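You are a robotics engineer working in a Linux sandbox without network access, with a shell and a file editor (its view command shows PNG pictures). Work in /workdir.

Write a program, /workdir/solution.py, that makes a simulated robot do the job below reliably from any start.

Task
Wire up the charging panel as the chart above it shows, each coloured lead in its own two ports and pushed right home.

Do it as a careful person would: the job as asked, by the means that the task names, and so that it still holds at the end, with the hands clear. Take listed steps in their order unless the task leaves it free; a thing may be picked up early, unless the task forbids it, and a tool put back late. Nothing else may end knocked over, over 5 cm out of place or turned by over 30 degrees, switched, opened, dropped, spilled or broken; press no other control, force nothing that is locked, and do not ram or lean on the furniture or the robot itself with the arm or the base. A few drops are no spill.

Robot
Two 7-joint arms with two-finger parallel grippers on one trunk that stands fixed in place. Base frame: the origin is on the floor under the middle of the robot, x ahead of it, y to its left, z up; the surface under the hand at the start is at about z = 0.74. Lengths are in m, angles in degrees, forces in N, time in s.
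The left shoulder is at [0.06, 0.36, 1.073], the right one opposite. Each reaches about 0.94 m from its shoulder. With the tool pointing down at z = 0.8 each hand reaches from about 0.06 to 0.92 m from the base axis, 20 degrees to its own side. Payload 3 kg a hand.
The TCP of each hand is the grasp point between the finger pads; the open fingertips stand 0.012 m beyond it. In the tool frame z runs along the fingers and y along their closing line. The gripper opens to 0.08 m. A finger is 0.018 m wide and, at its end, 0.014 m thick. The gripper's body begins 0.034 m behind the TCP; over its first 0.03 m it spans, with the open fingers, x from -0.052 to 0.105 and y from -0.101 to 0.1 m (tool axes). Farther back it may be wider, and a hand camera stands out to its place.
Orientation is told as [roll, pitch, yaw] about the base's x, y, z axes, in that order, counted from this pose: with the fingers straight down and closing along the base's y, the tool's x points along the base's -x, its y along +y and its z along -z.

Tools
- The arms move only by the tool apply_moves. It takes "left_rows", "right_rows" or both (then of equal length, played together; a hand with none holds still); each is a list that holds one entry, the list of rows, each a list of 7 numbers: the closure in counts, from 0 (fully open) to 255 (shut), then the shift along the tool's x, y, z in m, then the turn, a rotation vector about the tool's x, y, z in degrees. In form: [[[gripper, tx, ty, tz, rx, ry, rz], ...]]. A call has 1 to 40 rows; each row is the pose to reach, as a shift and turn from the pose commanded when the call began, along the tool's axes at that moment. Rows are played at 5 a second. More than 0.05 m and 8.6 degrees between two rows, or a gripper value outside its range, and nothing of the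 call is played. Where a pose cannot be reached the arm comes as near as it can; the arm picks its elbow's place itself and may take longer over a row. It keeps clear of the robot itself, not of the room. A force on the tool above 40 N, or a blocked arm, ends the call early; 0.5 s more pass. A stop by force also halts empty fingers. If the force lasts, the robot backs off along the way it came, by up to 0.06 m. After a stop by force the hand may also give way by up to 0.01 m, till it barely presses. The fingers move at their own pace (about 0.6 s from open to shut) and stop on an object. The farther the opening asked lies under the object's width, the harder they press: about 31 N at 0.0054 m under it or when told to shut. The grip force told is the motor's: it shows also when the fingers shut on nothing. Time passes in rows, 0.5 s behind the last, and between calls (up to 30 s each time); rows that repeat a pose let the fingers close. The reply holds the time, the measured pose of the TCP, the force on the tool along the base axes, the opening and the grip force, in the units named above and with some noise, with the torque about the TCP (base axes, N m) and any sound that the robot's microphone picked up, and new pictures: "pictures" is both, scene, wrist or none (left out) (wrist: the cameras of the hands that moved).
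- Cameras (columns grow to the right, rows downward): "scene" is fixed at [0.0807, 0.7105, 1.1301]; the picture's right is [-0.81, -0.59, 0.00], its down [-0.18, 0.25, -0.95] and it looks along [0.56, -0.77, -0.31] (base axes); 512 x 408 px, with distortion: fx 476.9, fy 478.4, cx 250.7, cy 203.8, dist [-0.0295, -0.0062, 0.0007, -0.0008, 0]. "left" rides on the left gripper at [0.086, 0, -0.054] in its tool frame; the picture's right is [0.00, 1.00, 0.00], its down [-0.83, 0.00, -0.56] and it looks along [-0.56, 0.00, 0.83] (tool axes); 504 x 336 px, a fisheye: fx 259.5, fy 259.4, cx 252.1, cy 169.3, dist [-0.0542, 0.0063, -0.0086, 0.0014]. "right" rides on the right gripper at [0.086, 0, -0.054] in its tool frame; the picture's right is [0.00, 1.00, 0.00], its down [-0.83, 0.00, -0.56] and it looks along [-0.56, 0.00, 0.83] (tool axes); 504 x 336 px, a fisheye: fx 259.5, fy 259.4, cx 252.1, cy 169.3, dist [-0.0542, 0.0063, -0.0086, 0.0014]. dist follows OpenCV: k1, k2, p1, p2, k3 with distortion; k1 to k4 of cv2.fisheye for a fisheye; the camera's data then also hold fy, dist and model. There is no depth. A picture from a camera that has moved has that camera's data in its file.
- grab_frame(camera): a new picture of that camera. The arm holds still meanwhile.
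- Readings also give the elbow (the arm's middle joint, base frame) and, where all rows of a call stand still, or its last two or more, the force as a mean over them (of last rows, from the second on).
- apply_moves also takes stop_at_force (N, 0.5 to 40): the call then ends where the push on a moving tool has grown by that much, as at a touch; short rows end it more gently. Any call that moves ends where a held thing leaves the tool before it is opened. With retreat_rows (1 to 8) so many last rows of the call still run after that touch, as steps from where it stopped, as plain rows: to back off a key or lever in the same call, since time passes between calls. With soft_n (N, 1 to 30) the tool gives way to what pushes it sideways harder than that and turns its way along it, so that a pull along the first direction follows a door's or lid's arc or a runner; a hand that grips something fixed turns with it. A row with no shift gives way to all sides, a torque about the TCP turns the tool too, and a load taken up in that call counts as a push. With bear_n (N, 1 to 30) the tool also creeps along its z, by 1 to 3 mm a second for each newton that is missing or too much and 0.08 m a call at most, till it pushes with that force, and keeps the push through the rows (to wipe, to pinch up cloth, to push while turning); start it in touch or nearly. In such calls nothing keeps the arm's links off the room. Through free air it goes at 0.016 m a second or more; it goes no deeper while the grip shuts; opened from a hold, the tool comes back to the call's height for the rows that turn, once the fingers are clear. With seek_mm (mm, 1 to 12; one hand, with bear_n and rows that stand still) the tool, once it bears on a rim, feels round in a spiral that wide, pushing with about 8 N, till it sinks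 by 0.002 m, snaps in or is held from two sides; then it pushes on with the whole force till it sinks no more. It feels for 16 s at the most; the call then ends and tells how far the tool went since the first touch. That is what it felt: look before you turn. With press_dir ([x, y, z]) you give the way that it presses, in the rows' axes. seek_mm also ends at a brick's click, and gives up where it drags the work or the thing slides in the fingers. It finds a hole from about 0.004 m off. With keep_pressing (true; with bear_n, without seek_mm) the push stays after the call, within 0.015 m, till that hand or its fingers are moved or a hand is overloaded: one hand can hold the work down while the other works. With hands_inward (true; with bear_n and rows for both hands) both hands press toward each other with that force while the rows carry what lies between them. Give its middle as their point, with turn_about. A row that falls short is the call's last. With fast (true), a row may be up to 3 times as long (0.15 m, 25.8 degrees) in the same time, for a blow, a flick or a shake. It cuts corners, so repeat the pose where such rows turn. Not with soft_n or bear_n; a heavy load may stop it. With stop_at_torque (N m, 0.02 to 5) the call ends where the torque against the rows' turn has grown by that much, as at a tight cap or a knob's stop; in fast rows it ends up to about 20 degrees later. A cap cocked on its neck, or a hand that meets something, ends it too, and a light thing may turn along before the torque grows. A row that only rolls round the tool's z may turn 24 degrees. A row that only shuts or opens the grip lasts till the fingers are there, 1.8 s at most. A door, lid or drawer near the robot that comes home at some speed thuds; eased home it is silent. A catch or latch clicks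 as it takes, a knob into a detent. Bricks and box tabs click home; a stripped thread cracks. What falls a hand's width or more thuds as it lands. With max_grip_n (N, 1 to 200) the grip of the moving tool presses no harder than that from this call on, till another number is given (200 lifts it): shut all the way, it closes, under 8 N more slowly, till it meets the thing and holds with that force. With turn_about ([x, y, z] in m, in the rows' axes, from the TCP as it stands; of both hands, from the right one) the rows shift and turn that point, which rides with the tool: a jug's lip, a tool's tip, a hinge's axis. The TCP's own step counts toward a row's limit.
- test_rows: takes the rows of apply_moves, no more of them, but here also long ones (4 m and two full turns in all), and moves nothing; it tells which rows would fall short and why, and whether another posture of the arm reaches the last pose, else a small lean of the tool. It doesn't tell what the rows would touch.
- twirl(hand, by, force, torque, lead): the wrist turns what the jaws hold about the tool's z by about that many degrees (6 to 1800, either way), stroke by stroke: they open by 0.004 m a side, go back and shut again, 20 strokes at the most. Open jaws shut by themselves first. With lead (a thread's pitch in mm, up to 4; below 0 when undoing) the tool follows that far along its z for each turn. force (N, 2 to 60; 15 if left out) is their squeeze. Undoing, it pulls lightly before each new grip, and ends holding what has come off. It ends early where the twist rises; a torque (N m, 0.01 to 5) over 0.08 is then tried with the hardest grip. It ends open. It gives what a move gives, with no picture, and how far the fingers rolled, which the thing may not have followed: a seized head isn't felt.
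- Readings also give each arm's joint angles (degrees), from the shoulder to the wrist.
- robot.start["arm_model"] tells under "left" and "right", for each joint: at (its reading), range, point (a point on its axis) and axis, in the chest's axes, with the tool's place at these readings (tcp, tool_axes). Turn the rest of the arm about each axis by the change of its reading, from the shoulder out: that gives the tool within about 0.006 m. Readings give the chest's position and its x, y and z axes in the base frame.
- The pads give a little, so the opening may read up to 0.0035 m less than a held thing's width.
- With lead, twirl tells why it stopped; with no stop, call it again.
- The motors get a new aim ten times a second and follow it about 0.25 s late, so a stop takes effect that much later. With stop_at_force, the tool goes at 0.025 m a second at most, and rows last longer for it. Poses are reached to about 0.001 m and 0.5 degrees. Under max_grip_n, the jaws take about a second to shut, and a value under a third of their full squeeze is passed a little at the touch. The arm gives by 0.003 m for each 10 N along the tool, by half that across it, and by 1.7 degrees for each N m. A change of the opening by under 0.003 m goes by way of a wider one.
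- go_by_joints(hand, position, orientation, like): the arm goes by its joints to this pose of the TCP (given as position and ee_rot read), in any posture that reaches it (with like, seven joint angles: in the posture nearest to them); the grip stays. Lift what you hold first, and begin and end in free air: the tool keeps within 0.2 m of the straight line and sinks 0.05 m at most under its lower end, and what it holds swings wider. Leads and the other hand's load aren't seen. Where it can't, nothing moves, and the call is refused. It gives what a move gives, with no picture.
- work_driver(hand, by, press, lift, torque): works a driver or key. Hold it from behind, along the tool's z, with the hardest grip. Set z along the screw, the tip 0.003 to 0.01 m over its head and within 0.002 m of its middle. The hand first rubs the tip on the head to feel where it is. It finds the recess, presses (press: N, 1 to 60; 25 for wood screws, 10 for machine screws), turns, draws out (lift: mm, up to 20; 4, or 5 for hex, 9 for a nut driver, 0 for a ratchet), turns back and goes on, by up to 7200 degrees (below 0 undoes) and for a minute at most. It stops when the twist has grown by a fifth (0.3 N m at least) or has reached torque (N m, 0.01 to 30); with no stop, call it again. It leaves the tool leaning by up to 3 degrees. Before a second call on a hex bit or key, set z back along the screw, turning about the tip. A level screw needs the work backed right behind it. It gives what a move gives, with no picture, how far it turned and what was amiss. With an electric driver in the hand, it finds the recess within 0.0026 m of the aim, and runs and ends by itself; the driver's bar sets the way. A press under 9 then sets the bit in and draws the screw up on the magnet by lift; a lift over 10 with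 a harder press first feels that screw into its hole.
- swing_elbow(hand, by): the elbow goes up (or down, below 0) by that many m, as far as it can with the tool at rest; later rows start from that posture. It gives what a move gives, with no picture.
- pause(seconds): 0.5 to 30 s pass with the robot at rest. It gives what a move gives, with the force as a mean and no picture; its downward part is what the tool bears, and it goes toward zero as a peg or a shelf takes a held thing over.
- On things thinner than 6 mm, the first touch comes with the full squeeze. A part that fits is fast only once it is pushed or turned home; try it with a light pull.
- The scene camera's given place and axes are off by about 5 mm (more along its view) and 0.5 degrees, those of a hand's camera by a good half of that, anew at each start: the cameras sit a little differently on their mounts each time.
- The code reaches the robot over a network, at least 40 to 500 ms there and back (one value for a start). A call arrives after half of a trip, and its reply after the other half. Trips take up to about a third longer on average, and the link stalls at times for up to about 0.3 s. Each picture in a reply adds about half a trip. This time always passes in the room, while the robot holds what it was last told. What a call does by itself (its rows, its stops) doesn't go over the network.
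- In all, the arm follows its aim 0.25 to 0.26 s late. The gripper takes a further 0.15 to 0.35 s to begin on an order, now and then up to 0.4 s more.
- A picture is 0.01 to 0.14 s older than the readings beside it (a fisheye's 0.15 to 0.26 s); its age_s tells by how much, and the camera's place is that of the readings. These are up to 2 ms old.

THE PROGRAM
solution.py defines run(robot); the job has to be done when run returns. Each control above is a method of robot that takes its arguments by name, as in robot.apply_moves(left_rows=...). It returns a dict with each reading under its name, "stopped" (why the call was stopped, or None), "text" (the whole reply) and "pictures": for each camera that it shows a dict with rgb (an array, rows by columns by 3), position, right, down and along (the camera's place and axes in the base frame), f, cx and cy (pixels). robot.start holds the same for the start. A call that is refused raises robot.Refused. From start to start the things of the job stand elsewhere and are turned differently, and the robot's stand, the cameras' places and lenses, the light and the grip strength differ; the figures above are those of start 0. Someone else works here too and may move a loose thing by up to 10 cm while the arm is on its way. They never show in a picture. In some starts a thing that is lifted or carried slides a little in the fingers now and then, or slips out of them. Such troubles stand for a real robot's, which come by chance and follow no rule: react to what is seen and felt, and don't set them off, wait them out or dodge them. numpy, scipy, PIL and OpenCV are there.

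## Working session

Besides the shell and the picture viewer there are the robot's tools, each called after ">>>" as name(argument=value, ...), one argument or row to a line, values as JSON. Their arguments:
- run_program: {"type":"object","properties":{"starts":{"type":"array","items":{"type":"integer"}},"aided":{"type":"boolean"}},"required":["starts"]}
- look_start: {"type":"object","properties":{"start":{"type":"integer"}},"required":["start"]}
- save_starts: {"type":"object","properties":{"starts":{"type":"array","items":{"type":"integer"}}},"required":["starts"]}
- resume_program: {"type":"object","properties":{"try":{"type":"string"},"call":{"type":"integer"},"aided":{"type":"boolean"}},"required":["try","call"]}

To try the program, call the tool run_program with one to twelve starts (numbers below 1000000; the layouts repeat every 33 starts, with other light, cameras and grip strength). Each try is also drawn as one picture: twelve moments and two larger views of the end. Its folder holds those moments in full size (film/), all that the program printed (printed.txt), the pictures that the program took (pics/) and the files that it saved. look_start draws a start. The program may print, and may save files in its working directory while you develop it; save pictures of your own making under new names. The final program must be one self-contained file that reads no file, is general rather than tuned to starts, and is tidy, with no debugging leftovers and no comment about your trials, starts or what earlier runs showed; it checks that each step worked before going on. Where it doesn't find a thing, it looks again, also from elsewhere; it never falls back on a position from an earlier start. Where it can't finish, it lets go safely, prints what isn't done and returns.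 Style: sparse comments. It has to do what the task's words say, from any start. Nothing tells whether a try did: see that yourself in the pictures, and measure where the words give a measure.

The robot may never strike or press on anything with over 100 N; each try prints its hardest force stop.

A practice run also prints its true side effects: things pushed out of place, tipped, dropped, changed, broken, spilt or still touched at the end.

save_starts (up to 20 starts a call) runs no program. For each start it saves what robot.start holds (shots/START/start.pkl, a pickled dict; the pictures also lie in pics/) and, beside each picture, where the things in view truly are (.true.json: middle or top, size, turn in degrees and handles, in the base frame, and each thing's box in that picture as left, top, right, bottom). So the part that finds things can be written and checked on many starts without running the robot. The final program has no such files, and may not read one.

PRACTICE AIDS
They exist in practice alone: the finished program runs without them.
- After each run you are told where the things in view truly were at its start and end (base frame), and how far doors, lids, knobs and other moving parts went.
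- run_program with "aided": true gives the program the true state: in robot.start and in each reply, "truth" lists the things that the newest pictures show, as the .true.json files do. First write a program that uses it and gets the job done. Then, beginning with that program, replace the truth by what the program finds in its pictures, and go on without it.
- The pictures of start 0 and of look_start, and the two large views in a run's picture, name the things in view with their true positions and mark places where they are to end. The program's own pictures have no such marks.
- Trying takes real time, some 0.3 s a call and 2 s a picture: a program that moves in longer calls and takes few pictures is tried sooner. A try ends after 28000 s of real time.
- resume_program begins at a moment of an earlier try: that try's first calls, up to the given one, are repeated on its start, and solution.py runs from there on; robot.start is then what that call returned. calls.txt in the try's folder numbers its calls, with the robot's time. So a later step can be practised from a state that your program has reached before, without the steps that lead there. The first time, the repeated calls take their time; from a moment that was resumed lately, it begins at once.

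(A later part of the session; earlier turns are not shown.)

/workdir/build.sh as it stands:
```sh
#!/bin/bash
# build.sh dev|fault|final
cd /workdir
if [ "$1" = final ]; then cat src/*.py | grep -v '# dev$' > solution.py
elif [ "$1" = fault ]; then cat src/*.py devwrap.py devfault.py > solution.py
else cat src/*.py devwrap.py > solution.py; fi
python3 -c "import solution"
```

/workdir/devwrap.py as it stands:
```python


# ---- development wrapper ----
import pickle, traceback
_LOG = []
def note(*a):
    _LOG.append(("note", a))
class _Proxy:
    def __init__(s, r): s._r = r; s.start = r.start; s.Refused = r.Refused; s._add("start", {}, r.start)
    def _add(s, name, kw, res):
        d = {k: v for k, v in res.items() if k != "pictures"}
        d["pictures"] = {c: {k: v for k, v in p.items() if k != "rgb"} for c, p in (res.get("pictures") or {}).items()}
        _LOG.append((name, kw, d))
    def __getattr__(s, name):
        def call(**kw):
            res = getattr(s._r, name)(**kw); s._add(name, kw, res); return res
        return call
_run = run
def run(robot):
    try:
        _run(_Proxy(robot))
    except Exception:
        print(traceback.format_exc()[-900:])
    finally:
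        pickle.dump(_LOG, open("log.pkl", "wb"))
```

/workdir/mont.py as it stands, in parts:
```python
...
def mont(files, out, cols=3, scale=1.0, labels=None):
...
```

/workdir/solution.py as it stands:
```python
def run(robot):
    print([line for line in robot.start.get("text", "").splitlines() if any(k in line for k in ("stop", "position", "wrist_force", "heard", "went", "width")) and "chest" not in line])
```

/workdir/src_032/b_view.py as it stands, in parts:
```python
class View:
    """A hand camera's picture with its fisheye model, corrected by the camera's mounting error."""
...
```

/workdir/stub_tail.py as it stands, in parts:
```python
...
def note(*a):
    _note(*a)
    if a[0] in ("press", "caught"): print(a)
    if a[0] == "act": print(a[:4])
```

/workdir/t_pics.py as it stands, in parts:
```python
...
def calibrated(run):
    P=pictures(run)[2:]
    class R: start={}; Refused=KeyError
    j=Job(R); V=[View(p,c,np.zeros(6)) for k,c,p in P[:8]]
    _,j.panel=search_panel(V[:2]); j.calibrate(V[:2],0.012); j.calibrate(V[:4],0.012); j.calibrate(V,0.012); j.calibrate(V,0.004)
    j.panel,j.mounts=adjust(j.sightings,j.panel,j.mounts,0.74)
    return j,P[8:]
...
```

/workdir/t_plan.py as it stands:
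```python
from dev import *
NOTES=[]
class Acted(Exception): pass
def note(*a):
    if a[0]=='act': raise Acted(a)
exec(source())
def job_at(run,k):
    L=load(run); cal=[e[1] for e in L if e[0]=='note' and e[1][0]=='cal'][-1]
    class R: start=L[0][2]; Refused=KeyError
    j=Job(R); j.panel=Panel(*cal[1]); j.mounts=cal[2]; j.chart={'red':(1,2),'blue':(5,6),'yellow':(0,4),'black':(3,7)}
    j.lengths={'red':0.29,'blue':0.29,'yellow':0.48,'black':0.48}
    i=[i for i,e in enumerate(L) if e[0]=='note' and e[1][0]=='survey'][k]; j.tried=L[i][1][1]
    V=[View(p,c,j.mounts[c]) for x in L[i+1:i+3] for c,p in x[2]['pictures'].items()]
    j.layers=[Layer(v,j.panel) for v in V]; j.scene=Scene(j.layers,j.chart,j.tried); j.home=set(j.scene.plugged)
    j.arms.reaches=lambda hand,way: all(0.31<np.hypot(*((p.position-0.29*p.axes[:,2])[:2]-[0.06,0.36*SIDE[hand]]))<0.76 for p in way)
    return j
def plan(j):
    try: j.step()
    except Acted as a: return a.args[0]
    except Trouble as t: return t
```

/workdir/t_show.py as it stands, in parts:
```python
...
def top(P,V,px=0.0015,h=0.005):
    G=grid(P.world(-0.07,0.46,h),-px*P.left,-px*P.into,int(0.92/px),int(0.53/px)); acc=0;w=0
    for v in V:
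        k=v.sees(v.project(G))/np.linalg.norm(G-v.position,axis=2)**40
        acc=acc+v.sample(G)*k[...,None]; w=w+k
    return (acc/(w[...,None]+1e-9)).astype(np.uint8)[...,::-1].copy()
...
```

>>> resume_program(
  try="032_start704464",
  call=98,
)

```text
start 704464: the program ran to its end; ended at 261 s after 0 calls; force stops 1, the hardest at 40 N; side effects: none; picture: runs/045_start704464/film.png
truly, at the start (base frame, m): red patch lead middle [0.578, -0.01, 0.743]; red banana plug middle [0.689, -0.008, 0.747], turned 70.0 degrees; red banana plug middle [0.661, -0.083, 0.747], turned 69.0 degrees; yellow patch lead middle [0.514, 0.235, 0.743]; yellow banana plug middle [0.66, 0.315, 0.747], turned 91.0 degrees; yellow banana plug middle [0.661, 0.159, 0.747], turned 91.0 degrees; blue patch lead middle [0.568, 0.037, 0.745]; blue banana plug middle [0.645, 0.114, 0.747], turned 116.0 degrees; blue banana plug middle [0.68, 0.043, 0.748], turned 111.0 degrees; black patch lead middle [0.534, -0.138, 0.743]; black banana plug middle [0.698, -0.16, 0.747], turned 54.0 degrees; black banana plug middle [0.607, -0.286, 0.747], turned 54.0 degrees; swivel hook middle [0.505, 0.495, 0.767], turned -90.0 degrees; wire guard middle [0.61, 0.49, 0.783], turned 90.0 degrees; bulb middle [0.51, 0.6, 0.773], turned 90.0 degrees
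truly, at the end (base frame, m): red patch lead middle [0.579, -0.009, 0.743]; red banana plug middle [0.689, -0.008, 0.748], turned 71.0 degrees; red banana plug middle [0.666, -0.069, 0.748], turned 77.0 degrees; yellow patch lead middle [0.514, 0.235, 0.743]; yellow banana plug middle [0.66, 0.315, 0.747], turned 91.0 degrees; yellow banana plug middle [0.661, 0.159, 0.747], turned 91.0 degrees; blue patch lead middle [0.643, -0.154, 0.771]; blue banana plug middle [0.743, -0.101, 0.786], turned 89.0 degrees; blue banana plug middle [0.743, -0.208, 0.786], turned 90.0 degrees; black patch lead middle [0.438, -0.106, 0.743]; black banana plug middle [0.491, 0.094, 0.748], turned 127.0 degrees; black banana plug middle [0.603, -0.283, 0.748], turned 50.0 degrees; wet cell middle [0.55, -0.537, 0.792], turned -87.0 degrees; blue cell carrier middle [0.645, -0.773, 0.812], turned -90.0 degrees; wet cell middle [0.655, -0.537, 0.792], turned 86.0 degrees; wet cell middle [0.55, -0.453, 0.792], turned -94.0 degrees
['left_position: [0.6109, 0.1568, 0.7524]', 'left_wrist_force: [0.4, -0.2, 0.3]', 'left_width: 0.0173', 'right_position: [0.5371, -0.6795, 0.9984]', 'right_wrist_force: [1.2, 0.5, 0.2]', 'right_width: 0.0801', 'stops so far: 1, the hardest at 40 N', 'stopped in row 5 (left hand): the force on the tool passed its limit at 40 N (the readings are from after the stop); the commanded pose is now the measured one']
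```

>>> resume_program(
  try="032_start704464",
  call=131,
)

```text
start 704464: the program ran to its end; ended at 346 s after 0 calls; force stops 1, the hardest at 40 N; side effects: none; picture: runs/046_start704464/film.png
truly, at the start (base frame, m): red patch lead middle [0.578, -0.01, 0.743]; red banana plug middle [0.689, -0.008, 0.747], turned 70.0 degrees; red banana plug middle [0.661, -0.083, 0.747], turned 69.0 degrees; yellow patch lead middle [0.514, 0.235, 0.743]; yellow banana plug middle [0.66, 0.315, 0.747], turned 91.0 degrees; yellow banana plug middle [0.661, 0.159, 0.747], turned 91.0 degrees; blue patch lead middle [0.568, 0.037, 0.745]; blue banana plug middle [0.645, 0.114, 0.747], turned 116.0 degrees; blue banana plug middle [0.68, 0.043, 0.748], turned 111.0 degrees; black patch lead middle [0.534, -0.138, 0.743]; black banana plug middle [0.698, -0.16, 0.747], turned 54.0 degrees; black banana plug middle [0.607, -0.286, 0.747], turned 54.0 degrees; swivel hook middle [0.505, 0.495, 0.767], turned -90.0 degrees; wire guard middle [0.61, 0.49, 0.783], turned 90.0 degrees; bulb middle [0.51, 0.6, 0.773], turned 90.0 degrees
truly, at the end (base frame, m): red patch lead middle [0.55, 0.198, 0.743]; red banana plug middle [0.65, 0.245, 0.748], turned 91.0 degrees; red banana plug middle [0.655, 0.163, 0.748], turned 96.0 degrees; yellow patch lead middle [0.525, 0.19, 0.745]; yellow banana plug middle [0.66, 0.316, 0.748], turned 99.0 degrees; yellow banana plug middle [0.669, 0.061, 0.748], turned 75.0 degrees; blue patch lead middle [0.643, -0.154, 0.771]; blue banana plug middle [0.743, -0.101, 0.786], turned 89.0 degrees; blue banana plug middle [0.743, -0.208, 0.786], turned 90.0 degrees; black patch lead middle [0.438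, -0.106, 0.743]; black banana plug middle [0.491, 0.094, 0.748], turned 127.0 degrees; black banana plug middle [0.603, -0.283, 0.748], turned 50.0 degrees; wire guard middle [0.61, 0.49, 0.783], turned 90.0 degrees; wet cell middle [0.55, -0.537, 0.792], turned -87.0 degrees; swivel hook middle [0.505, 0.495, 0.767], turned -90.0 degrees; blue cell carrier middle [0.645, -0.773, 0.812], turned -90.0 degrees
['left_position: [0.6302, 0.2441, 0.7552]', 'left_wrist_force: [0.5, -0.2, 0.8]', 'left_width: 0.0266', 'right_position: [0.5368, -0.677, 0.9994]', 'right_wrist_force: [-0.4, -0.3, 0.3]', 'right_width: 0.0801', 'stops so far: 1, the hardest at 40 N', "stopped in row 6 (left hand): the force on the tool changed by as much as was asked; the commanded pose now lies on the row's line, as far along as the tool got"]
```

```bash
cd /workdir && ./build.sh final && cp solution.py final_047.py && md5sum solution.py && diff final_032.py solution.py; awk 'length>120' solution.py | wc -l; grep -c "note(" solution.py; python -m pyflakes solution.py 2>&1 | head
```

```text
03d173b51417755a815f5e887cd2daf0  solution.py
1105c1105,1106
<             if snapped or self.depth(hand) < 0.012:
---
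>             gave_way = self.depth(hand) < 0.012
>             if snapped or gave_way and self.is_caught(hand):
1108d1108
<             if snapped or self.depth(hand) < 0.01:
1110c1110,1112
<             arms.move({hand: [arms.pose(hand).shifted(-0.012 * self.panel.into)]}, step=0.006)
---
>             arms.move({hand: [arms.pose(hand).shifted((self.depth(hand) - 0.03) * self.panel.into)]}, step=0.006)
>             if gave_way:
>                 raise Trouble("the plug gave way in the fingers")
1111a1114,1121
> 
>     def is_caught(self, hand):
>         """Whether the pin is in a hole: drawn back a little, it still cannot go sideways."""
>         drawn = self.arms.pose(hand).shifted(-0.006 * self.panel.into)
>         self.arms.move({hand: [drawn]}, step=0.003, hold=1)
>         caught = self.arms.creep(hand, self.arms.pose(hand).shifted(0.007 * self.panel.left))
>         self.arms.move({hand: [drawn]}, step=0.003)
>         return caught
0
0
python3.13: No module named pyflakes
```

>>> run_program(
  starts=[111001,121004,131007,141010,151013,161016,171019,181022,191025,201028,211031,221034],
)

```text
start 111001: the program ran to its end; ended at 620 s after 274 calls; force stops 0; side effects: none; picture: runs/047_start111001/film.png
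truly, at the start (base frame, m): red patch lead middle [0.583, -0.166, 0.743]; red banana plug middle [0.676, -0.134, 0.747], turned 85.0 degrees; red banana plug middle [0.695, -0.198, 0.747], turned 89.0 degrees; yellow patch lead middle [0.542, 0.112, 0.743]; yellow banana plug middle [0.678, 0.207, 0.747], turned 97.0 degrees; yellow banana plug middle [0.697, 0.052, 0.747], turned 97.0 degrees; blue patch lead middle [0.622, -0.056, 0.743]; blue banana plug middle [0.715, -0.001, 0.747], turned 100.0 degrees; blue banana plug middle [0.732, -0.078, 0.747], turned 96.0 degrees; black patch lead middle [0.584, -0.386, 0.743]; black banana plug middle [0.708, -0.275, 0.747], turned 104.0 degrees; black banana plug middle [0.745, -0.427, 0.747], turned 104.0 degrees; wet cell middle [0.6, -0.553, 0.792], turned -94.0 degrees; wet cell middle [0.705, -0.552, 0.792], turned -88.0 degrees; wet cell middle [0.6, -0.637, 0.792], turned -87.0 degrees; swivel hook middle [0.555, 0.395, 0.767], turned -90.0 degrees
truly, at the end (base frame, m): red patch lead middle [0.692, 0.099, 0.775]; red banana plug middle [0.793, 0.153, 0.786], turned 90.0 degrees; red banana plug middle [0.793, 0.044, 0.786], turned 91.0 degrees; yellow patch lead middle [0.679, 0.034, 0.76]; yellow banana plug middle [0.793, 0.211, 0.786], turned 90.0 degrees; yellow banana plug middle [0.793, -0.143, 0.786], turned 90.0 degrees; blue patch lead middle [0.692, -0.256, 0.776]; blue banana plug middle [0.793, -0.201, 0.786], turned 90.0 degrees; blue banana plug middle [0.793, -0.308, 0.786], turned 90.0 degrees; black patch lead middle [0.679, -0.191, 0.759]; black banana plug middle [0.793, -0.014, 0.786], turned 90.0 degrees; black banana plug middle [0.793, -0.366, 0.786], turned 90.0 degrees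; wet cell middle [0.6, -0.637, 0.792], turned -87.0 degrees; wet cell middle [0.6, -0.553, 0.792], turned -94.0 degrees; dry cell middle [0.59, 0.79, 0.765], turned -65.0 degrees; wet cell middle [0.705, -0.637, 0.792], turned 86.0 degrees
All four leads are in their ports and pushed home.

start 121004: the program ran to its end; ended at 720 s after 308 calls; force stops 0; side effects: none; picture: runs/047_start121004/film.png
truly, at the start (base frame, m): red patch lead middle [0.575, -0.013, 0.743]; red banana plug middle [0.674, 0.038, 0.747], turned 96.0 degrees; red banana plug middle [0.682, -0.042, 0.747], turned 96.0 degrees; yellow patch lead middle [0.589, 0.379, 0.743]; yellow banana plug middle [0.751, 0.412, 0.747], turned 74.0 degrees; yellow banana plug middle [0.707, 0.263, 0.747], turned 74.0 degrees; blue patch lead middle [0.614, 0.076, 0.743]; blue banana plug middle [0.679, 0.161, 0.747], turned 126.0 degrees; blue banana plug middle [0.726, 0.096, 0.747], turned 126.0 degrees; black patch lead middle [0.539, -0.146, 0.743]; black banana plug middle [0.692, -0.083, 0.747], turned 84.0 degrees; black banana plug middle [0.676, -0.238, 0.747], turned 84.0 degrees; wire guard middle [0.66, 0.54, 0.783], turned 90.0 degrees; swivel hook middle [0.555, 0.545, 0.767], turned -90.0 degrees; wet cell middle [0.6, -0.403, 0.792], turned -94.0 degrees; bulb middle [0.56, 0.65, 0.773], turned 90.0 degrees
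truly, at the end (base frame, m): red patch lead middle [0.692, 0.249, 0.777]; red banana plug middle [0.793, 0.303, 0.786], turned 90.0 degrees; red banana plug middle [0.793, 0.194, 0.786], turned 91.0 degrees; yellow patch lead middle [0.68, 0.185, 0.76]; yellow banana plug middle [0.793, 0.361, 0.786], turned 90.0 degrees; yellow banana plug middle [0.793, 0.006, 0.786], turned 90.0 degrees; blue patch lead middle [0.695, -0.1, 0.763]; blue banana plug middle [0.793, -0.051, 0.786], turned 89.0 degrees; blue banana plug middle [0.792, -0.158, 0.786], turned 90.0 degrees; black patch lead middle [0.679, -0.041, 0.759]; black banana plug middle [0.793, 0.136, 0.786], turned 91.0 degrees; black banana plug middle [0.793, -0.216, 0.786], turned 90.0 degrees; bulb middle [0.56, 0.65, 0.773], turned 90.0 degrees; swivel hook middle [0.555, 0.545, 0.767], turned -90.0 degrees; lamp globe middle [0.725, 0.625, 0.774], turned 90.0 degrees; blue cell carrier middle [0.695, -0.723, 0.812], turned -90.0 degrees
All four leads are in their ports and pushed home.

start 131007: the program ran to its end; ended at 610 s after 272 calls; force stops 0; side effects: none; picture: runs/047_start131007/film.png
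truly, at the start (base frame, m): red patch lead middle [0.502, 0.044, 0.743]; red banana plug middle [0.576, 0.124, 0.747], turned 116.0 degrees; red banana plug middle [0.614, 0.053, 0.747], turned 113.0 degrees; yellow patch lead middle [0.549, 0.352, 0.743]; yellow banana plug middle [0.697, 0.427, 0.747], turned 89.0 degrees; yellow banana plug middle [0.693, 0.271, 0.747], turned 89.0 degrees; blue patch lead middle [0.575, 0.113, 0.743]; blue banana plug middle [0.656, 0.165, 0.747], turned 115.0 degrees; blue banana plug middle [0.69, 0.092, 0.747], turned 115.0 degrees; black patch lead middle [0.528, -0.017, 0.744]; black banana plug middle [0.695, -0.027, 0.747], turned 58.0 degrees; black banana plug middle [0.611, -0.159, 0.747], turned 57.0 degrees; wire guard middle [0.61, 0.54, 0.783], turned 90.0 degrees; swivel hook middle [0.505, 0.545, 0.767], turned -90.0 degrees; wet cell middle [0.655, -0.402, 0.792], turned -88.0 degrees; wet cell middle [0.76, -0.402, 0.792], turned 94.0 degrees
truly, at the end (base frame, m): red patch lead middle [0.643, 0.249, 0.771]; red banana plug middle [0.743, 0.304, 0.786], turned 90.0 degrees; red banana plug middle [0.743, 0.195, 0.786], turned 90.0 degrees; yellow patch lead middle [0.63, 0.184, 0.759]; yellow banana plug middle [0.743, 0.362, 0.786], turned 90.0 degrees; yellow banana plug middle [0.743, 0.007, 0.786], turned 90.0 degrees; blue patch lead middle [0.648, -0.083, 0.771]; blue banana plug middle [0.743, -0.051, 0.786], turned 90.0 degrees; blue banana plug middle [0.743, -0.158, 0.786], turned 90.0 degrees; black patch lead middle [0.629, -0.041, 0.76]; black banana plug middle [0.743, 0.137, 0.786], turned 91.0 degrees; black banana plug middle [0.743, -0.216, 0.786], turned 90.0 degrees; bulb middle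 [0.51, 0.65, 0.773], turned 90.0 degrees; lamp globe middle [0.675, 0.625, 0.774], turned 90.0 degrees; blue cell carrier middle [0.645, -0.722, 0.812], turned -90.0 degrees; wire guard middle [0.61, 0.54, 0.783], turned 90.0 degrees
All four leads are in their ports and pushed home.

start 141010: the program ran to its end; ended at 583 s after 250 calls; force stops 0; side effects: none; picture: runs/047_start141010/film.png
truly, at the start (base frame, m): red patch lead middle [0.588, -0.021, 0.743]; red banana plug middle [0.7, -0.028, 0.747], turned 67.0 degrees; red banana plug middle [0.664, -0.099, 0.747], turned 65.0 degrees; yellow patch lead middle [0.564, 0.206, 0.743]; yellow banana plug middle [0.682, 0.323, 0.747], turned 107.0 degrees; yellow banana plug middle [0.727, 0.174, 0.747], turned 107.0 degrees; blue patch lead middle [0.648, 0.056, 0.743]; blue banana plug middle [0.749, 0.098, 0.747], turned 90.0 degrees; blue banana plug middle [0.752, 0.019, 0.747], turned 94.0 degrees; black patch lead middle [0.58, -0.184, 0.743]; black banana plug middle [0.732, -0.118, 0.747], turned 85.0 degrees; black banana plug middle [0.718, -0.274, 0.747], turned 85.0 degrees; wet cell middle [0.6, -0.453, 0.792], turned -94.0 degrees
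truly, at the end (base frame, m): red patch lead middle [0.692, 0.199, 0.774]; red banana plug middle [0.793, 0.253, 0.786], turned 90.0 degrees; red banana plug middle [0.793, 0.144, 0.786], turned 91.0 degrees; yellow patch lead middle [0.68, 0.134, 0.76]; yellow banana plug middle [0.793, 0.311, 0.786], turned 90.0 degrees; yellow banana plug middle [0.793, -0.044, 0.786], turned 90.0 degrees; blue patch lead middle [0.692, -0.155, 0.776]; blue banana plug middle [0.793, -0.101, 0.786], turned 90.0 degrees; blue banana plug middle [0.793, -0.208, 0.786], turned 90.0 degrees; black patch lead middle [0.679, -0.092, 0.759]; black banana plug middle [0.793, 0.086, 0.786], turned 91.0 degrees; black banana plug middle [0.793, -0.266, 0.786], turned 90.0 degrees; bulb middle [0.56, 0.6, 0.773], turned 90.0 degrees; wet cell middle [0.6, -0.537, 0.792], turned -87.0 degrees; lamp globe middle [0.725, 0.575, 0.774], turned 90.0 degrees; blue cell carrier middle [0.695, -0.773, 0.812], turned -90.0 degrees
All four leads are in their ports and pushed home.

start 151013: the program ran to its end; ended at 571 s after 251 calls; force stops 0; side effects: none; picture: runs/047_start151013/film.png
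truly, at the start (base frame, m): red patch lead middle [0.567, 0.001, 0.743]; red banana plug middle [0.669, 0.044, 0.747], turned 92.0 degrees; red banana plug middle [0.672, -0.036, 0.747], turned 92.0 degrees; yellow patch lead middle [0.551, 0.325, 0.743]; yellow banana plug middle [0.712, 0.366, 0.747], turned 76.0 degrees; yellow banana plug middle [0.674, 0.214, 0.747], turned 76.0 degrees; blue patch lead middle [0.592, 0.133, 0.743]; blue banana plug middle [0.696, 0.17, 0.747], turned 88.0 degrees; blue banana plug middle [0.694, 0.09, 0.747], turned 88.0 degrees; black patch lead middle [0.522, -0.141, 0.743]; black banana plug middle [0.676, -0.08, 0.747], turned 83.0 degrees; black banana plug middle [0.658, -0.235, 0.747], turned 83.0 degrees; wet cell middle [0.6, -0.403, 0.792], turned -94.0 degrees; wet cell middle [0.705, -0.402, 0.792], turned -88.0 degrees; wire guard middle [0.66, 0.54, 0.783], turned 90.0 degrees; swivel hook middle [0.555, 0.545, 0.767], turned -90.0 degrees
truly, at the end (base frame, m): red patch lead middle [0.692, 0.249, 0.775]; red banana plug middle [0.793, 0.303, 0.786], turned 90.0 degrees; red banana plug middle [0.793, 0.194, 0.786], turned 90.0 degrees; yellow patch lead middle [0.68, 0.184, 0.76]; yellow banana plug middle [0.793, 0.361, 0.786], turned 90.0 degrees; yellow banana plug middle [0.793, 0.006, 0.786], turned 90.0 degrees; blue patch lead middle [0.692, -0.105, 0.775]; blue banana plug middle [0.793, -0.051, 0.786], turned 90.0 degrees; blue banana plug middle [0.793, -0.158, 0.786], turned 90.0 degrees; black patch lead middle [0.679, -0.041, 0.759]; black banana plug middle [0.793, 0.136, 0.786], turned 90.0 degrees; black banana plug middle [0.793, -0.216, 0.786], turned 90.0 degrees; bulb middle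 [0.56, 0.65, 0.773], turned 90.0 degrees; swivel hook middle [0.555, 0.545, 0.767], turned -90.0 degrees; blue cell carrier middle [0.695, -0.723, 0.812], turned -90.0 degrees; lamp globe middle [0.725, 0.625, 0.774], turned 90.0 degrees
All four leads are in their ports and pushed home.

start 161016: the program ran to its end; ended at 705 s after 259 calls; force stops 0; side effects: none; picture: runs/047_start161016/film.png
truly, at the start (base frame, m): red patch lead middle [0.579, -0.173, 0.743]; red banana plug middle [0.689, -0.159, 0.747], turned 76.0 degrees; red banana plug middle [0.669, -0.237, 0.747], turned 76.0 degrees; yellow patch lead middle [0.576, 0.04, 0.744]; yellow banana plug middle [0.692, 0.158, 0.747], turned 108.0 degrees; yellow banana plug middle [0.74, 0.009, 0.747], turned 106.0 degrees; blue patch lead middle [0.622, -0.06, 0.744]; blue banana plug middle [0.729, -0.035, 0.748], turned 81.0 degrees; blue banana plug middle [0.72, -0.114, 0.747], turned 83.0 degrees; black patch lead middle [0.488, -0.277, 0.743]; black banana plug middle [0.653, -0.289, 0.747], turned 58.0 degrees; black banana plug middle [0.57, -0.421, 0.747], turned 58.0 degrees; wire guard middle [0.66, 0.34, 0.783], turned 90.0 degrees; swivel hook middle [0.555, 0.345, 0.767], turned -90.0 degrees; lamp globe middle [0.725, 0.425, 0.774], turned 90.0 degrees; bulb middle [0.56, 0.45, 0.773], turned 90.0 degrees
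truly, at the end (base frame, m): red patch lead middle [0.692, 0.049, 0.776]; red banana plug middle [0.793, 0.104, 0.786], turned 90.0 degrees; red banana plug middle [0.793, -0.005, 0.786], turned 91.0 degrees; yellow patch lead middle [0.682, -0.021, 0.762]; yellow banana plug middle [0.793, 0.162, 0.786], turned -90.0 degrees; yellow banana plug middle [0.793, -0.193, 0.786], turned 90.0 degrees; blue patch lead middle [0.692, -0.305, 0.775]; blue banana plug middle [0.793, -0.251, 0.786], turned 89.0 degrees; blue banana plug middle [0.793, -0.358, 0.786], turned 90.0 degrees; black patch lead middle [0.679, -0.239, 0.76]; black banana plug middle [0.793, -0.063, 0.786], turned 90.0 degrees; black banana plug middle [0.793, -0.416, 0.786], turned 90.0 degrees; wet cell middle [0.6, -0.687, 0.792], turned -87.0 degrees; wet cell middle [0.6, -0.602, 0.792], turned -94.0 degrees; dry cell middle [0.59, 0.74, 0.765], turned -65.0 degrees; wet cell middle [0.705, -0.687, 0.792], turned 86.0 degrees
All four leads are in their ports and pushed home.

start 171019: the program ran to its end; ended at 646 s after 256 calls; force stops 0; side effects: none; picture: runs/047_start171019/film.png
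truly, at the start (base frame, m): red patch lead middle [0.578, -0.01, 0.743]; red banana plug middle [0.689, -0.007, 0.747], turned 70.0 degrees; red banana plug middle [0.661, -0.082, 0.747], turned 69.0 degrees; yellow patch lead middle [0.514, 0.235, 0.743]; yellow banana plug middle [0.659, 0.315, 0.747], turned 91.0 degrees; yellow banana plug middle [0.661, 0.159, 0.747], turned 91.0 degrees; blue patch lead middle [0.568, 0.037, 0.745]; blue banana plug middle [0.645, 0.114, 0.747], turned 116.0 degrees; blue banana plug middle [0.68, 0.044, 0.748], turned 111.0 degrees; black patch lead middle [0.534, -0.138, 0.743]; black banana plug middle [0.698, -0.159, 0.747], turned 54.0 degrees; black banana plug middle [0.607, -0.286, 0.747], turned 54.0 degrees; wet cell middle [0.655, -0.452, 0.792], turned -88.0 degrees; wet cell middle [0.55, -0.452, 0.792], turned -94.0 degrees; wet cell middle [0.76, -0.452, 0.792], turned 94.0 degrees; wire guard middle [0.61, 0.49, 0.783], turned 90.0 degrees
truly, at the end (base frame, m): red patch lead middle [0.642, 0.2, 0.775]; red banana plug middle [0.743, 0.254, 0.786], turned 90.0 degrees; red banana plug middle [0.743, 0.145, 0.786], turned 90.0 degrees; yellow patch lead middle [0.63, 0.134, 0.759]; yellow banana plug middle [0.743, 0.312, 0.786], turned 90.0 degrees; yellow banana plug middle [0.743, -0.043, 0.786], turned 90.0 degrees; blue patch lead middle [0.643, -0.154, 0.772]; blue banana plug middle [0.743, -0.101, 0.786], turned 90.0 degrees; blue banana plug middle [0.743, -0.208, 0.786], turned 90.0 degrees; black patch lead middle [0.629, -0.09, 0.76]; black banana plug middle [0.743, 0.087, 0.786], turned 90.0 degrees; black banana plug middle [0.743, -0.266, 0.786], turned 90.0 degrees; bulb middle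 [0.51, 0.6, 0.773], turned 90.0 degrees; wet cell middle [0.55, -0.537, 0.792], turned -87.0 degrees; lamp globe middle [0.675, 0.575, 0.774], turned 90.0 degrees; blue cell carrier middle [0.645, -0.772, 0.812], turned -90.0 degrees
All four leads are in their ports and pushed home.

start 181022: the program ran to its end; ended at 546 s after 242 calls; force stops 0; side effects: none; picture: runs/047_start181022/film.png
truly, at the start (base frame, m): red patch lead middle [0.548, 0.036, 0.743]; red banana plug middle [0.653, 0.069, 0.747], turned 90.0 degrees; red banana plug middle [0.648, 0.011, 0.747], turned 97.0 degrees; yellow patch lead middle [0.587, 0.247, 0.743]; yellow banana plug middle [0.723, 0.342, 0.747], turned 97.0 degrees; yellow banana plug middle [0.741, 0.187, 0.747], turned 97.0 degrees; blue patch lead middle [0.651, 0.061, 0.743]; blue banana plug middle [0.753, 0.103, 0.747], turned 92.0 degrees; blue banana plug middle [0.755, 0.023, 0.747], turned 92.0 degrees; black patch lead middle [0.595, -0.102, 0.743]; black banana plug middle [0.749, -0.04, 0.747], turned 84.0 degrees; black banana plug middle [0.73, -0.195, 0.747], turned 83.0 degrees; wet cell middle [0.6, -0.453, 0.792], turned -94.0 degrees; wire guard middle [0.66, 0.49, 0.783], turned 90.0 degrees; swivel hook middle [0.555, 0.495, 0.767], turned -90.0 degrees
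truly, at the end (base frame, m): red patch lead middle [0.692, 0.199, 0.775]; red banana plug middle [0.793, 0.254, 0.786], turned 90.0 degrees; red banana plug middle [0.793, 0.144, 0.786], turned 90.0 degrees; yellow patch lead middle [0.68, 0.134, 0.76]; yellow banana plug middle [0.793, 0.311, 0.786], turned 90.0 degrees; yellow banana plug middle [0.793, -0.044, 0.786], turned 90.0 degrees; blue patch lead middle [0.691, -0.155, 0.776]; blue banana plug middle [0.793, -0.101, 0.786], turned 90.0 degrees; blue banana plug middle [0.793, -0.208, 0.786], turned 90.0 degrees; black patch lead middle [0.679, -0.091, 0.759]; black banana plug middle [0.793, 0.086, 0.786], turned 90.0 degrees; black banana plug middle [0.793, -0.266, 0.786], turned 90.0 degrees; bulb middle [0.56, 0.6, 0.773], turned 90.0 degrees; wet cell middle [0.6, -0.537, 0.792], turned -87.0 degrees; blue cell carrier middle [0.695, -0.773, 0.812], turned -90.0 degrees; lamp globe middle [0.725, 0.575, 0.774], turned 90.0 degrees
All four leads are in their ports and pushed home.

start 191025: the program ran to its end; ended at 656 s after 279 calls; force stops 0; side effects: none; picture: runs/047_start191025/film.png
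truly, at the start (base frame, m): red patch lead middle [0.597, -0.099, 0.743]; red banana plug middle [0.704, -0.071, 0.747], turned 84.0 degrees; red banana plug middle [0.695, -0.15, 0.747], turned 84.0 degrees; yellow patch lead middle [0.572, 0.202, 0.743]; yellow banana plug middle [0.718, 0.281, 0.747], turned 90.0 degrees; yellow banana plug middle [0.718, 0.125, 0.747], turned 90.0 degrees; blue patch lead middle [0.608, 0.056, 0.743]; blue banana plug middle [0.719, 0.063, 0.747], turned 72.0 degrees; blue banana plug middle [0.694, -0.013, 0.747], turned 72.0 degrees; black patch lead middle [0.575, -0.3, 0.743]; black banana plug middle [0.724, -0.227, 0.747], turned 88.0 degrees; black banana plug middle [0.718, -0.383, 0.747], turned 88.0 degrees; wet cell middle [0.6, -0.502, 0.792], turned -94.0 degrees; wire guard middle [0.66, 0.44, 0.783], turned 90.0 degrees; swivel hook middle [0.555, 0.445, 0.767], turned -90.0 degrees; wet cell middle [0.705, -0.502, 0.792], turned -88.0 degrees
truly, at the end (base frame, m): red patch lead middle [0.692, 0.149, 0.775]; red banana plug middle [0.793, 0.204, 0.786], turned 90.0 degrees; red banana plug middle [0.793, 0.095, 0.786], turned 91.0 degrees; yellow patch lead middle [0.679, 0.085, 0.76]; yellow banana plug middle [0.793, 0.262, 0.786], turned 90.0 degrees; yellow banana plug middle [0.793, -0.093, 0.786], turned 89.0 degrees; blue patch lead middle [0.692, -0.205, 0.776]; blue banana plug middle [0.793, -0.151, 0.786], turned 90.0 degrees; blue banana plug middle [0.793, -0.258, 0.786], turned 90.0 degrees; black patch lead middle [0.679, -0.139, 0.758]; black banana plug middle [0.793, 0.037, 0.786], turned 90.0 degrees; black banana plug middle [0.793, -0.316, 0.786], turned 90.0 degrees; wet cell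 middle [0.6, -0.587, 0.792], turned -87.0 degrees; bulb middle [0.56, 0.55, 0.773], turned 90.0 degrees; wet cell middle [0.6, -0.502, 0.792], turned -94.0 degrees; wet cell middle [0.705, -0.587, 0.792], turned 86.0 degrees
All four leads are in their ports and pushed home.

start 201028: the program ran to its end; ended at 668 s after 290 calls; force stops 0; side effects: none; picture: runs/047_start201028/film.png
truly, at the start (base frame, m): red patch lead middle [0.593, -0.149, 0.743]; red banana plug middle [0.692, -0.1, 0.747], turned 95.0 degrees; red banana plug middle [0.699, -0.18, 0.747], turned 95.0 degrees; yellow patch lead middle [0.51, 0.108, 0.743]; yellow banana plug middle [0.675, 0.127, 0.747], turned 68.0 degrees; yellow banana plug middle [0.617, -0.018, 0.747], turned 68.0 degrees; blue patch lead middle [0.584, -0.031, 0.743]; blue banana plug middle [0.685, 0.016, 0.747], turned 94.0 degrees; blue banana plug middle [0.69, -0.064, 0.747], turned 94.0 degrees; black patch lead middle [0.443, -0.305, 0.743]; black banana plug middle [0.585, -0.22, 0.747], turned 93.0 degrees; black banana plug middle [0.593, -0.375, 0.747], turned 93.0 degrees
truly, at the end (base frame, m): red patch lead middle [0.642, 0.099, 0.777]; red banana plug middle [0.743, 0.153, 0.786], turned 90.0 degrees; red banana plug middle [0.743, 0.044, 0.786], turned 90.0 degrees; yellow patch lead middle [0.63, 0.035, 0.759]; yellow banana plug middle [0.743, 0.211, 0.786], turned 90.0 degrees; yellow banana plug middle [0.743, -0.143, 0.786], turned 89.0 degrees; blue patch lead middle [0.643, -0.256, 0.772]; blue banana plug middle [0.743, -0.201, 0.786], turned 90.0 degrees; blue banana plug middle [0.743, -0.308, 0.786], turned 90.0 degrees; black patch lead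 middle [0.629, -0.19, 0.76]; black banana plug middle [0.743, -0.013, 0.786], turned 90.0 degrees; black banana plug middle [0.743, -0.366, 0.786], turned 90.0 degrees; wet cell middle [0.55, -0.637, 0.792], turned -87.0 degrees; wet cell middle [0.655, -0.637, 0.792], turned 86.0 degrees; wet cell middle [0.55, -0.553, 0.792], turned -94.0 degrees; lamp handle middle [0.68, 0.71, 0.794], turned -78.0 degrees
All four leads are in their ports and pushed home.

start 211031: the program ran to its end; ended at 889 s after 374 calls; force stops 0; side effects: none; picture: runs/047_start211031/film.png
truly, at the start (base frame, m): red patch lead middle [0.552, -0.052, 0.745]; red banana plug middle [0.661, -0.06, 0.748], turned 64.0 degrees; red banana plug middle [0.63, -0.131, 0.747], turned 66.0 degrees; yellow patch lead middle [0.524, 0.095, 0.744]; yellow banana plug middle [0.671, 0.188, 0.747], turned 96.0 degrees; yellow banana plug middle [0.669, 0.031, 0.747], turned 95.0 degrees; blue patch lead middle [0.576, 0.022, 0.743]; blue banana plug middle [0.673, 0.076, 0.747], turned 98.0 degrees; blue banana plug middle [0.683, -0.004, 0.747], turned 97.0 degrees; black patch lead middle [0.528, -0.325, 0.743]; black banana plug middle [0.661, -0.225, 0.747], turned 99.0 degrees; black banana plug middle [0.684, -0.379, 0.747], turned 99.0 degrees; wire guard middle [0.61, 0.44, 0.783], turned 90.0 degrees; swivel hook middle [0.505, 0.445, 0.767], turned -90.0 degrees; bulb middle [0.51, 0.55, 0.773], turned 90.0 degrees; lamp globe middle [0.675, 0.525, 0.774], turned 90.0 degrees
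truly, at the end (base frame, m): red patch lead middle [0.642, 0.149, 0.776]; red banana plug middle [0.743, 0.203, 0.786], turned 90.0 degrees; red banana plug middle [0.743, 0.094, 0.786], turned 90.0 degrees; yellow patch lead middle [0.63, 0.084, 0.759]; yellow banana plug middle [0.743, 0.261, 0.786], turned 90.0 degrees; yellow banana plug middle [0.743, -0.093, 0.786], turned 90.0 degrees; blue patch lead middle [0.642, -0.206, 0.773]; blue banana plug middle [0.743, -0.151, 0.786], turned 90.0 degrees; blue banana plug middle [0.743, -0.258, 0.786], turned 90.0 degrees; black patch lead middle [0.629, -0.14, 0.76]; black banana plug middle [0.743, 0.037, 0.786], turned 90.0 degrees; black banana plug middle [0.743, -0.316, 0.786], turned 90.0 degrees; wet cell middle [0.55, -0.587, 0.792], turned -87.0 degrees; bulb middle [0.51, 0.55, 0.773], turned 90.0 degrees; wet cell middle [0.655, -0.587, 0.792], turned 86.0 degrees; lamp handle middle [0.68, 0.76, 0.794], turned -78.0 degrees
A step failed and will be planned afresh: the arm cannot take the black plug to its port from here.
A step failed and will be planned afresh: the arm cannot take the black plug to its port from here.
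All four leads are in their ports and pushed home.

start 221034: the program ran to its end; ended at 721 s after 263 calls; force stops 0; side effects: none; picture: runs/047_start221034/film.png
truly, at the start (base frame, m): red patch lead middle [0.574, 0.032, 0.743]; red banana plug middle [0.681, 0.039, 0.747], turned 69.0 degrees; red banana plug middle [0.659, -0.044, 0.747], turned 70.0 degrees; yellow patch lead middle [0.514, 0.363, 0.743]; yellow banana plug middle [0.68, 0.36, 0.747], turned 61.0 degrees; yellow banana plug middle [0.605, 0.224, 0.747], turned 61.0 degrees; blue patch lead middle [0.544, 0.119, 0.745]; blue banana plug middle [0.644, 0.163, 0.747], turned 90.0 degrees; blue banana plug middle [0.65, 0.074, 0.747], turned 86.0 degrees; black patch lead middle [0.49, -0.218, 0.743]; black banana plug middle [0.605, -0.098, 0.747], turned 108.0 degrees; black banana plug middle [0.653, -0.246, 0.747], turned 108.0 degrees; wet cell middle [0.55, -0.402, 0.792], turned -94.0 degrees; wire guard middle [0.61, 0.54, 0.783], turned 90.0 degrees; wet cell middle [0.655, -0.402, 0.792], turned -88.0 degrees; swivel hook middle [0.505, 0.545, 0.767], turned -90.0 degrees
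truly, at the end (base frame, m): red patch lead middle [0.642, 0.249, 0.776]; red banana plug middle [0.743, 0.304, 0.786], turned 90.0 degrees; red banana plug middle [0.743, 0.195, 0.786], turned 91.0 degrees; yellow patch lead middle [0.63, 0.183, 0.76]; yellow banana plug middle [0.743, 0.362, 0.786], turned 90.0 degrees; yellow banana plug middle [0.743, 0.007, 0.786], turned 91.0 degrees; blue patch lead middle [0.642, -0.105, 0.775]; blue banana plug middle [0.743, -0.051, 0.786], turned 90.0 degrees; blue banana plug middle [0.743, -0.158, 0.786], turned 90.0 degrees; black patch lead middle [0.629, -0.041, 0.759]; black banana plug middle [0.743, 0.137, 0.786], turned 91.0 degrees; black banana plug middle [0.743, -0.216, 0.786], turned 90.0 degrees; bulb middle [0.51, 0.65, 0.773], turned 90.0 degrees; lamp globe middle [0.675, 0.625, 0.774], turned 90.0 degrees; blue cell carrier middle [0.645, -0.722, 0.812], turned -90.0 degrees; wire guard middle [0.61, 0.54, 0.783], turned 90.0 degrees
All four leads are in their ports and pushed home.
```

```bash
cd /workdir && python - <<'EOF'
import sys; sys.argv=['x']
from t_pics import *
ims=[];lab=[]
for r in sorted(glob.glob('runs/047_*')):
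    r=r.split('/')[1]
    j,P=calibrated(r)
    g=P[-8:-4]
    im=top(j.panel,[View(p,c,j.mounts[c]) for _,c,p in g],0.0014)
    ims.append(im[:200,75:585]); lab.append(r[9:])
mont(ims,'v/m.png',3,1,lab)
EOF
md5sum solution.py final_047.py runs/047_start111001/solution.py
```

```text
03d173b51417755a815f5e887cd2daf0  solution.py
03d173b51417755a815f5e887cd2daf0  final_047.py
03d173b51417755a815f5e887cd2daf0  runs/047_start111001/solution.py
```

View /workdir/v/m.png

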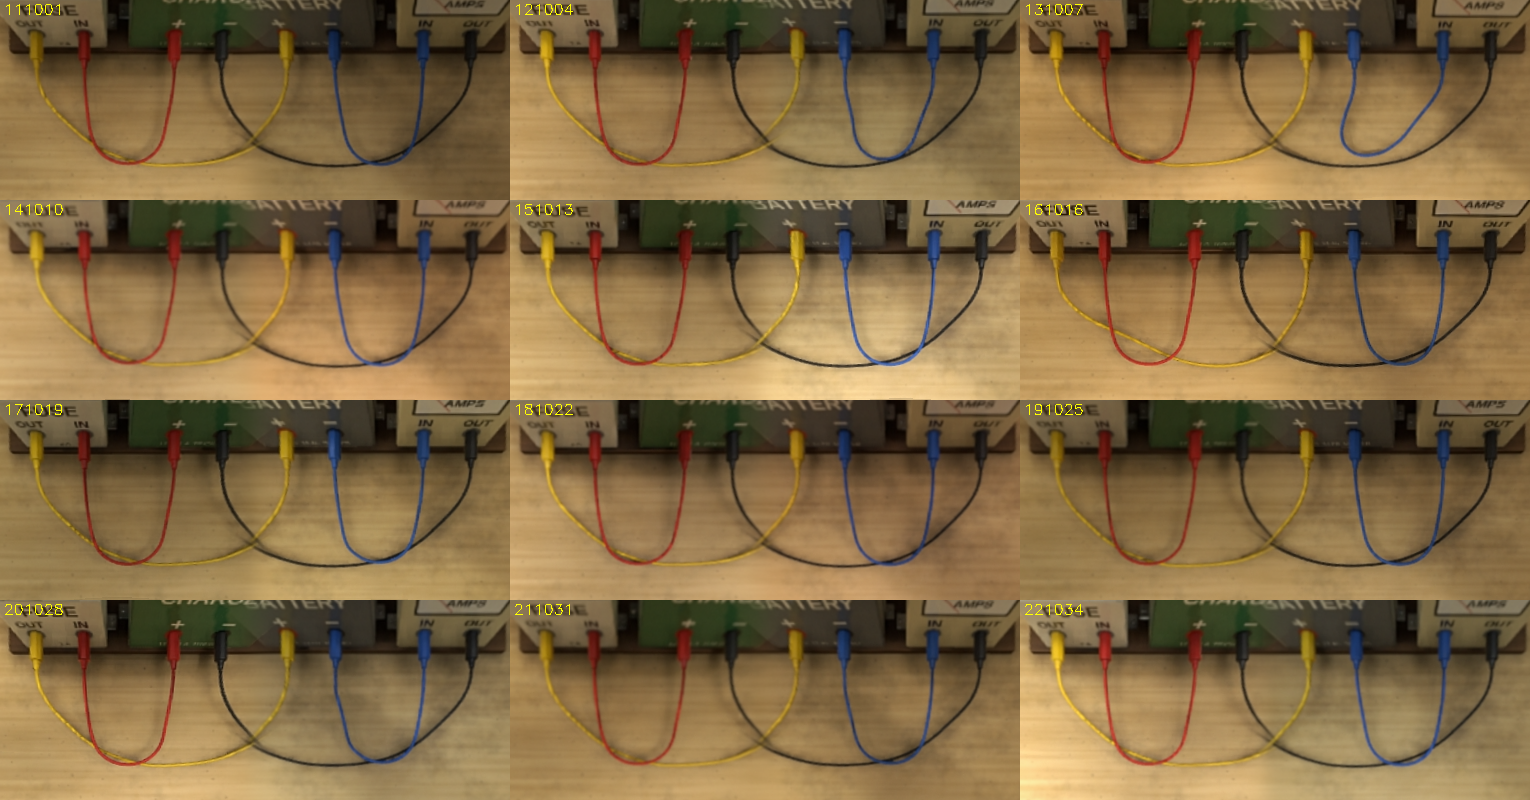

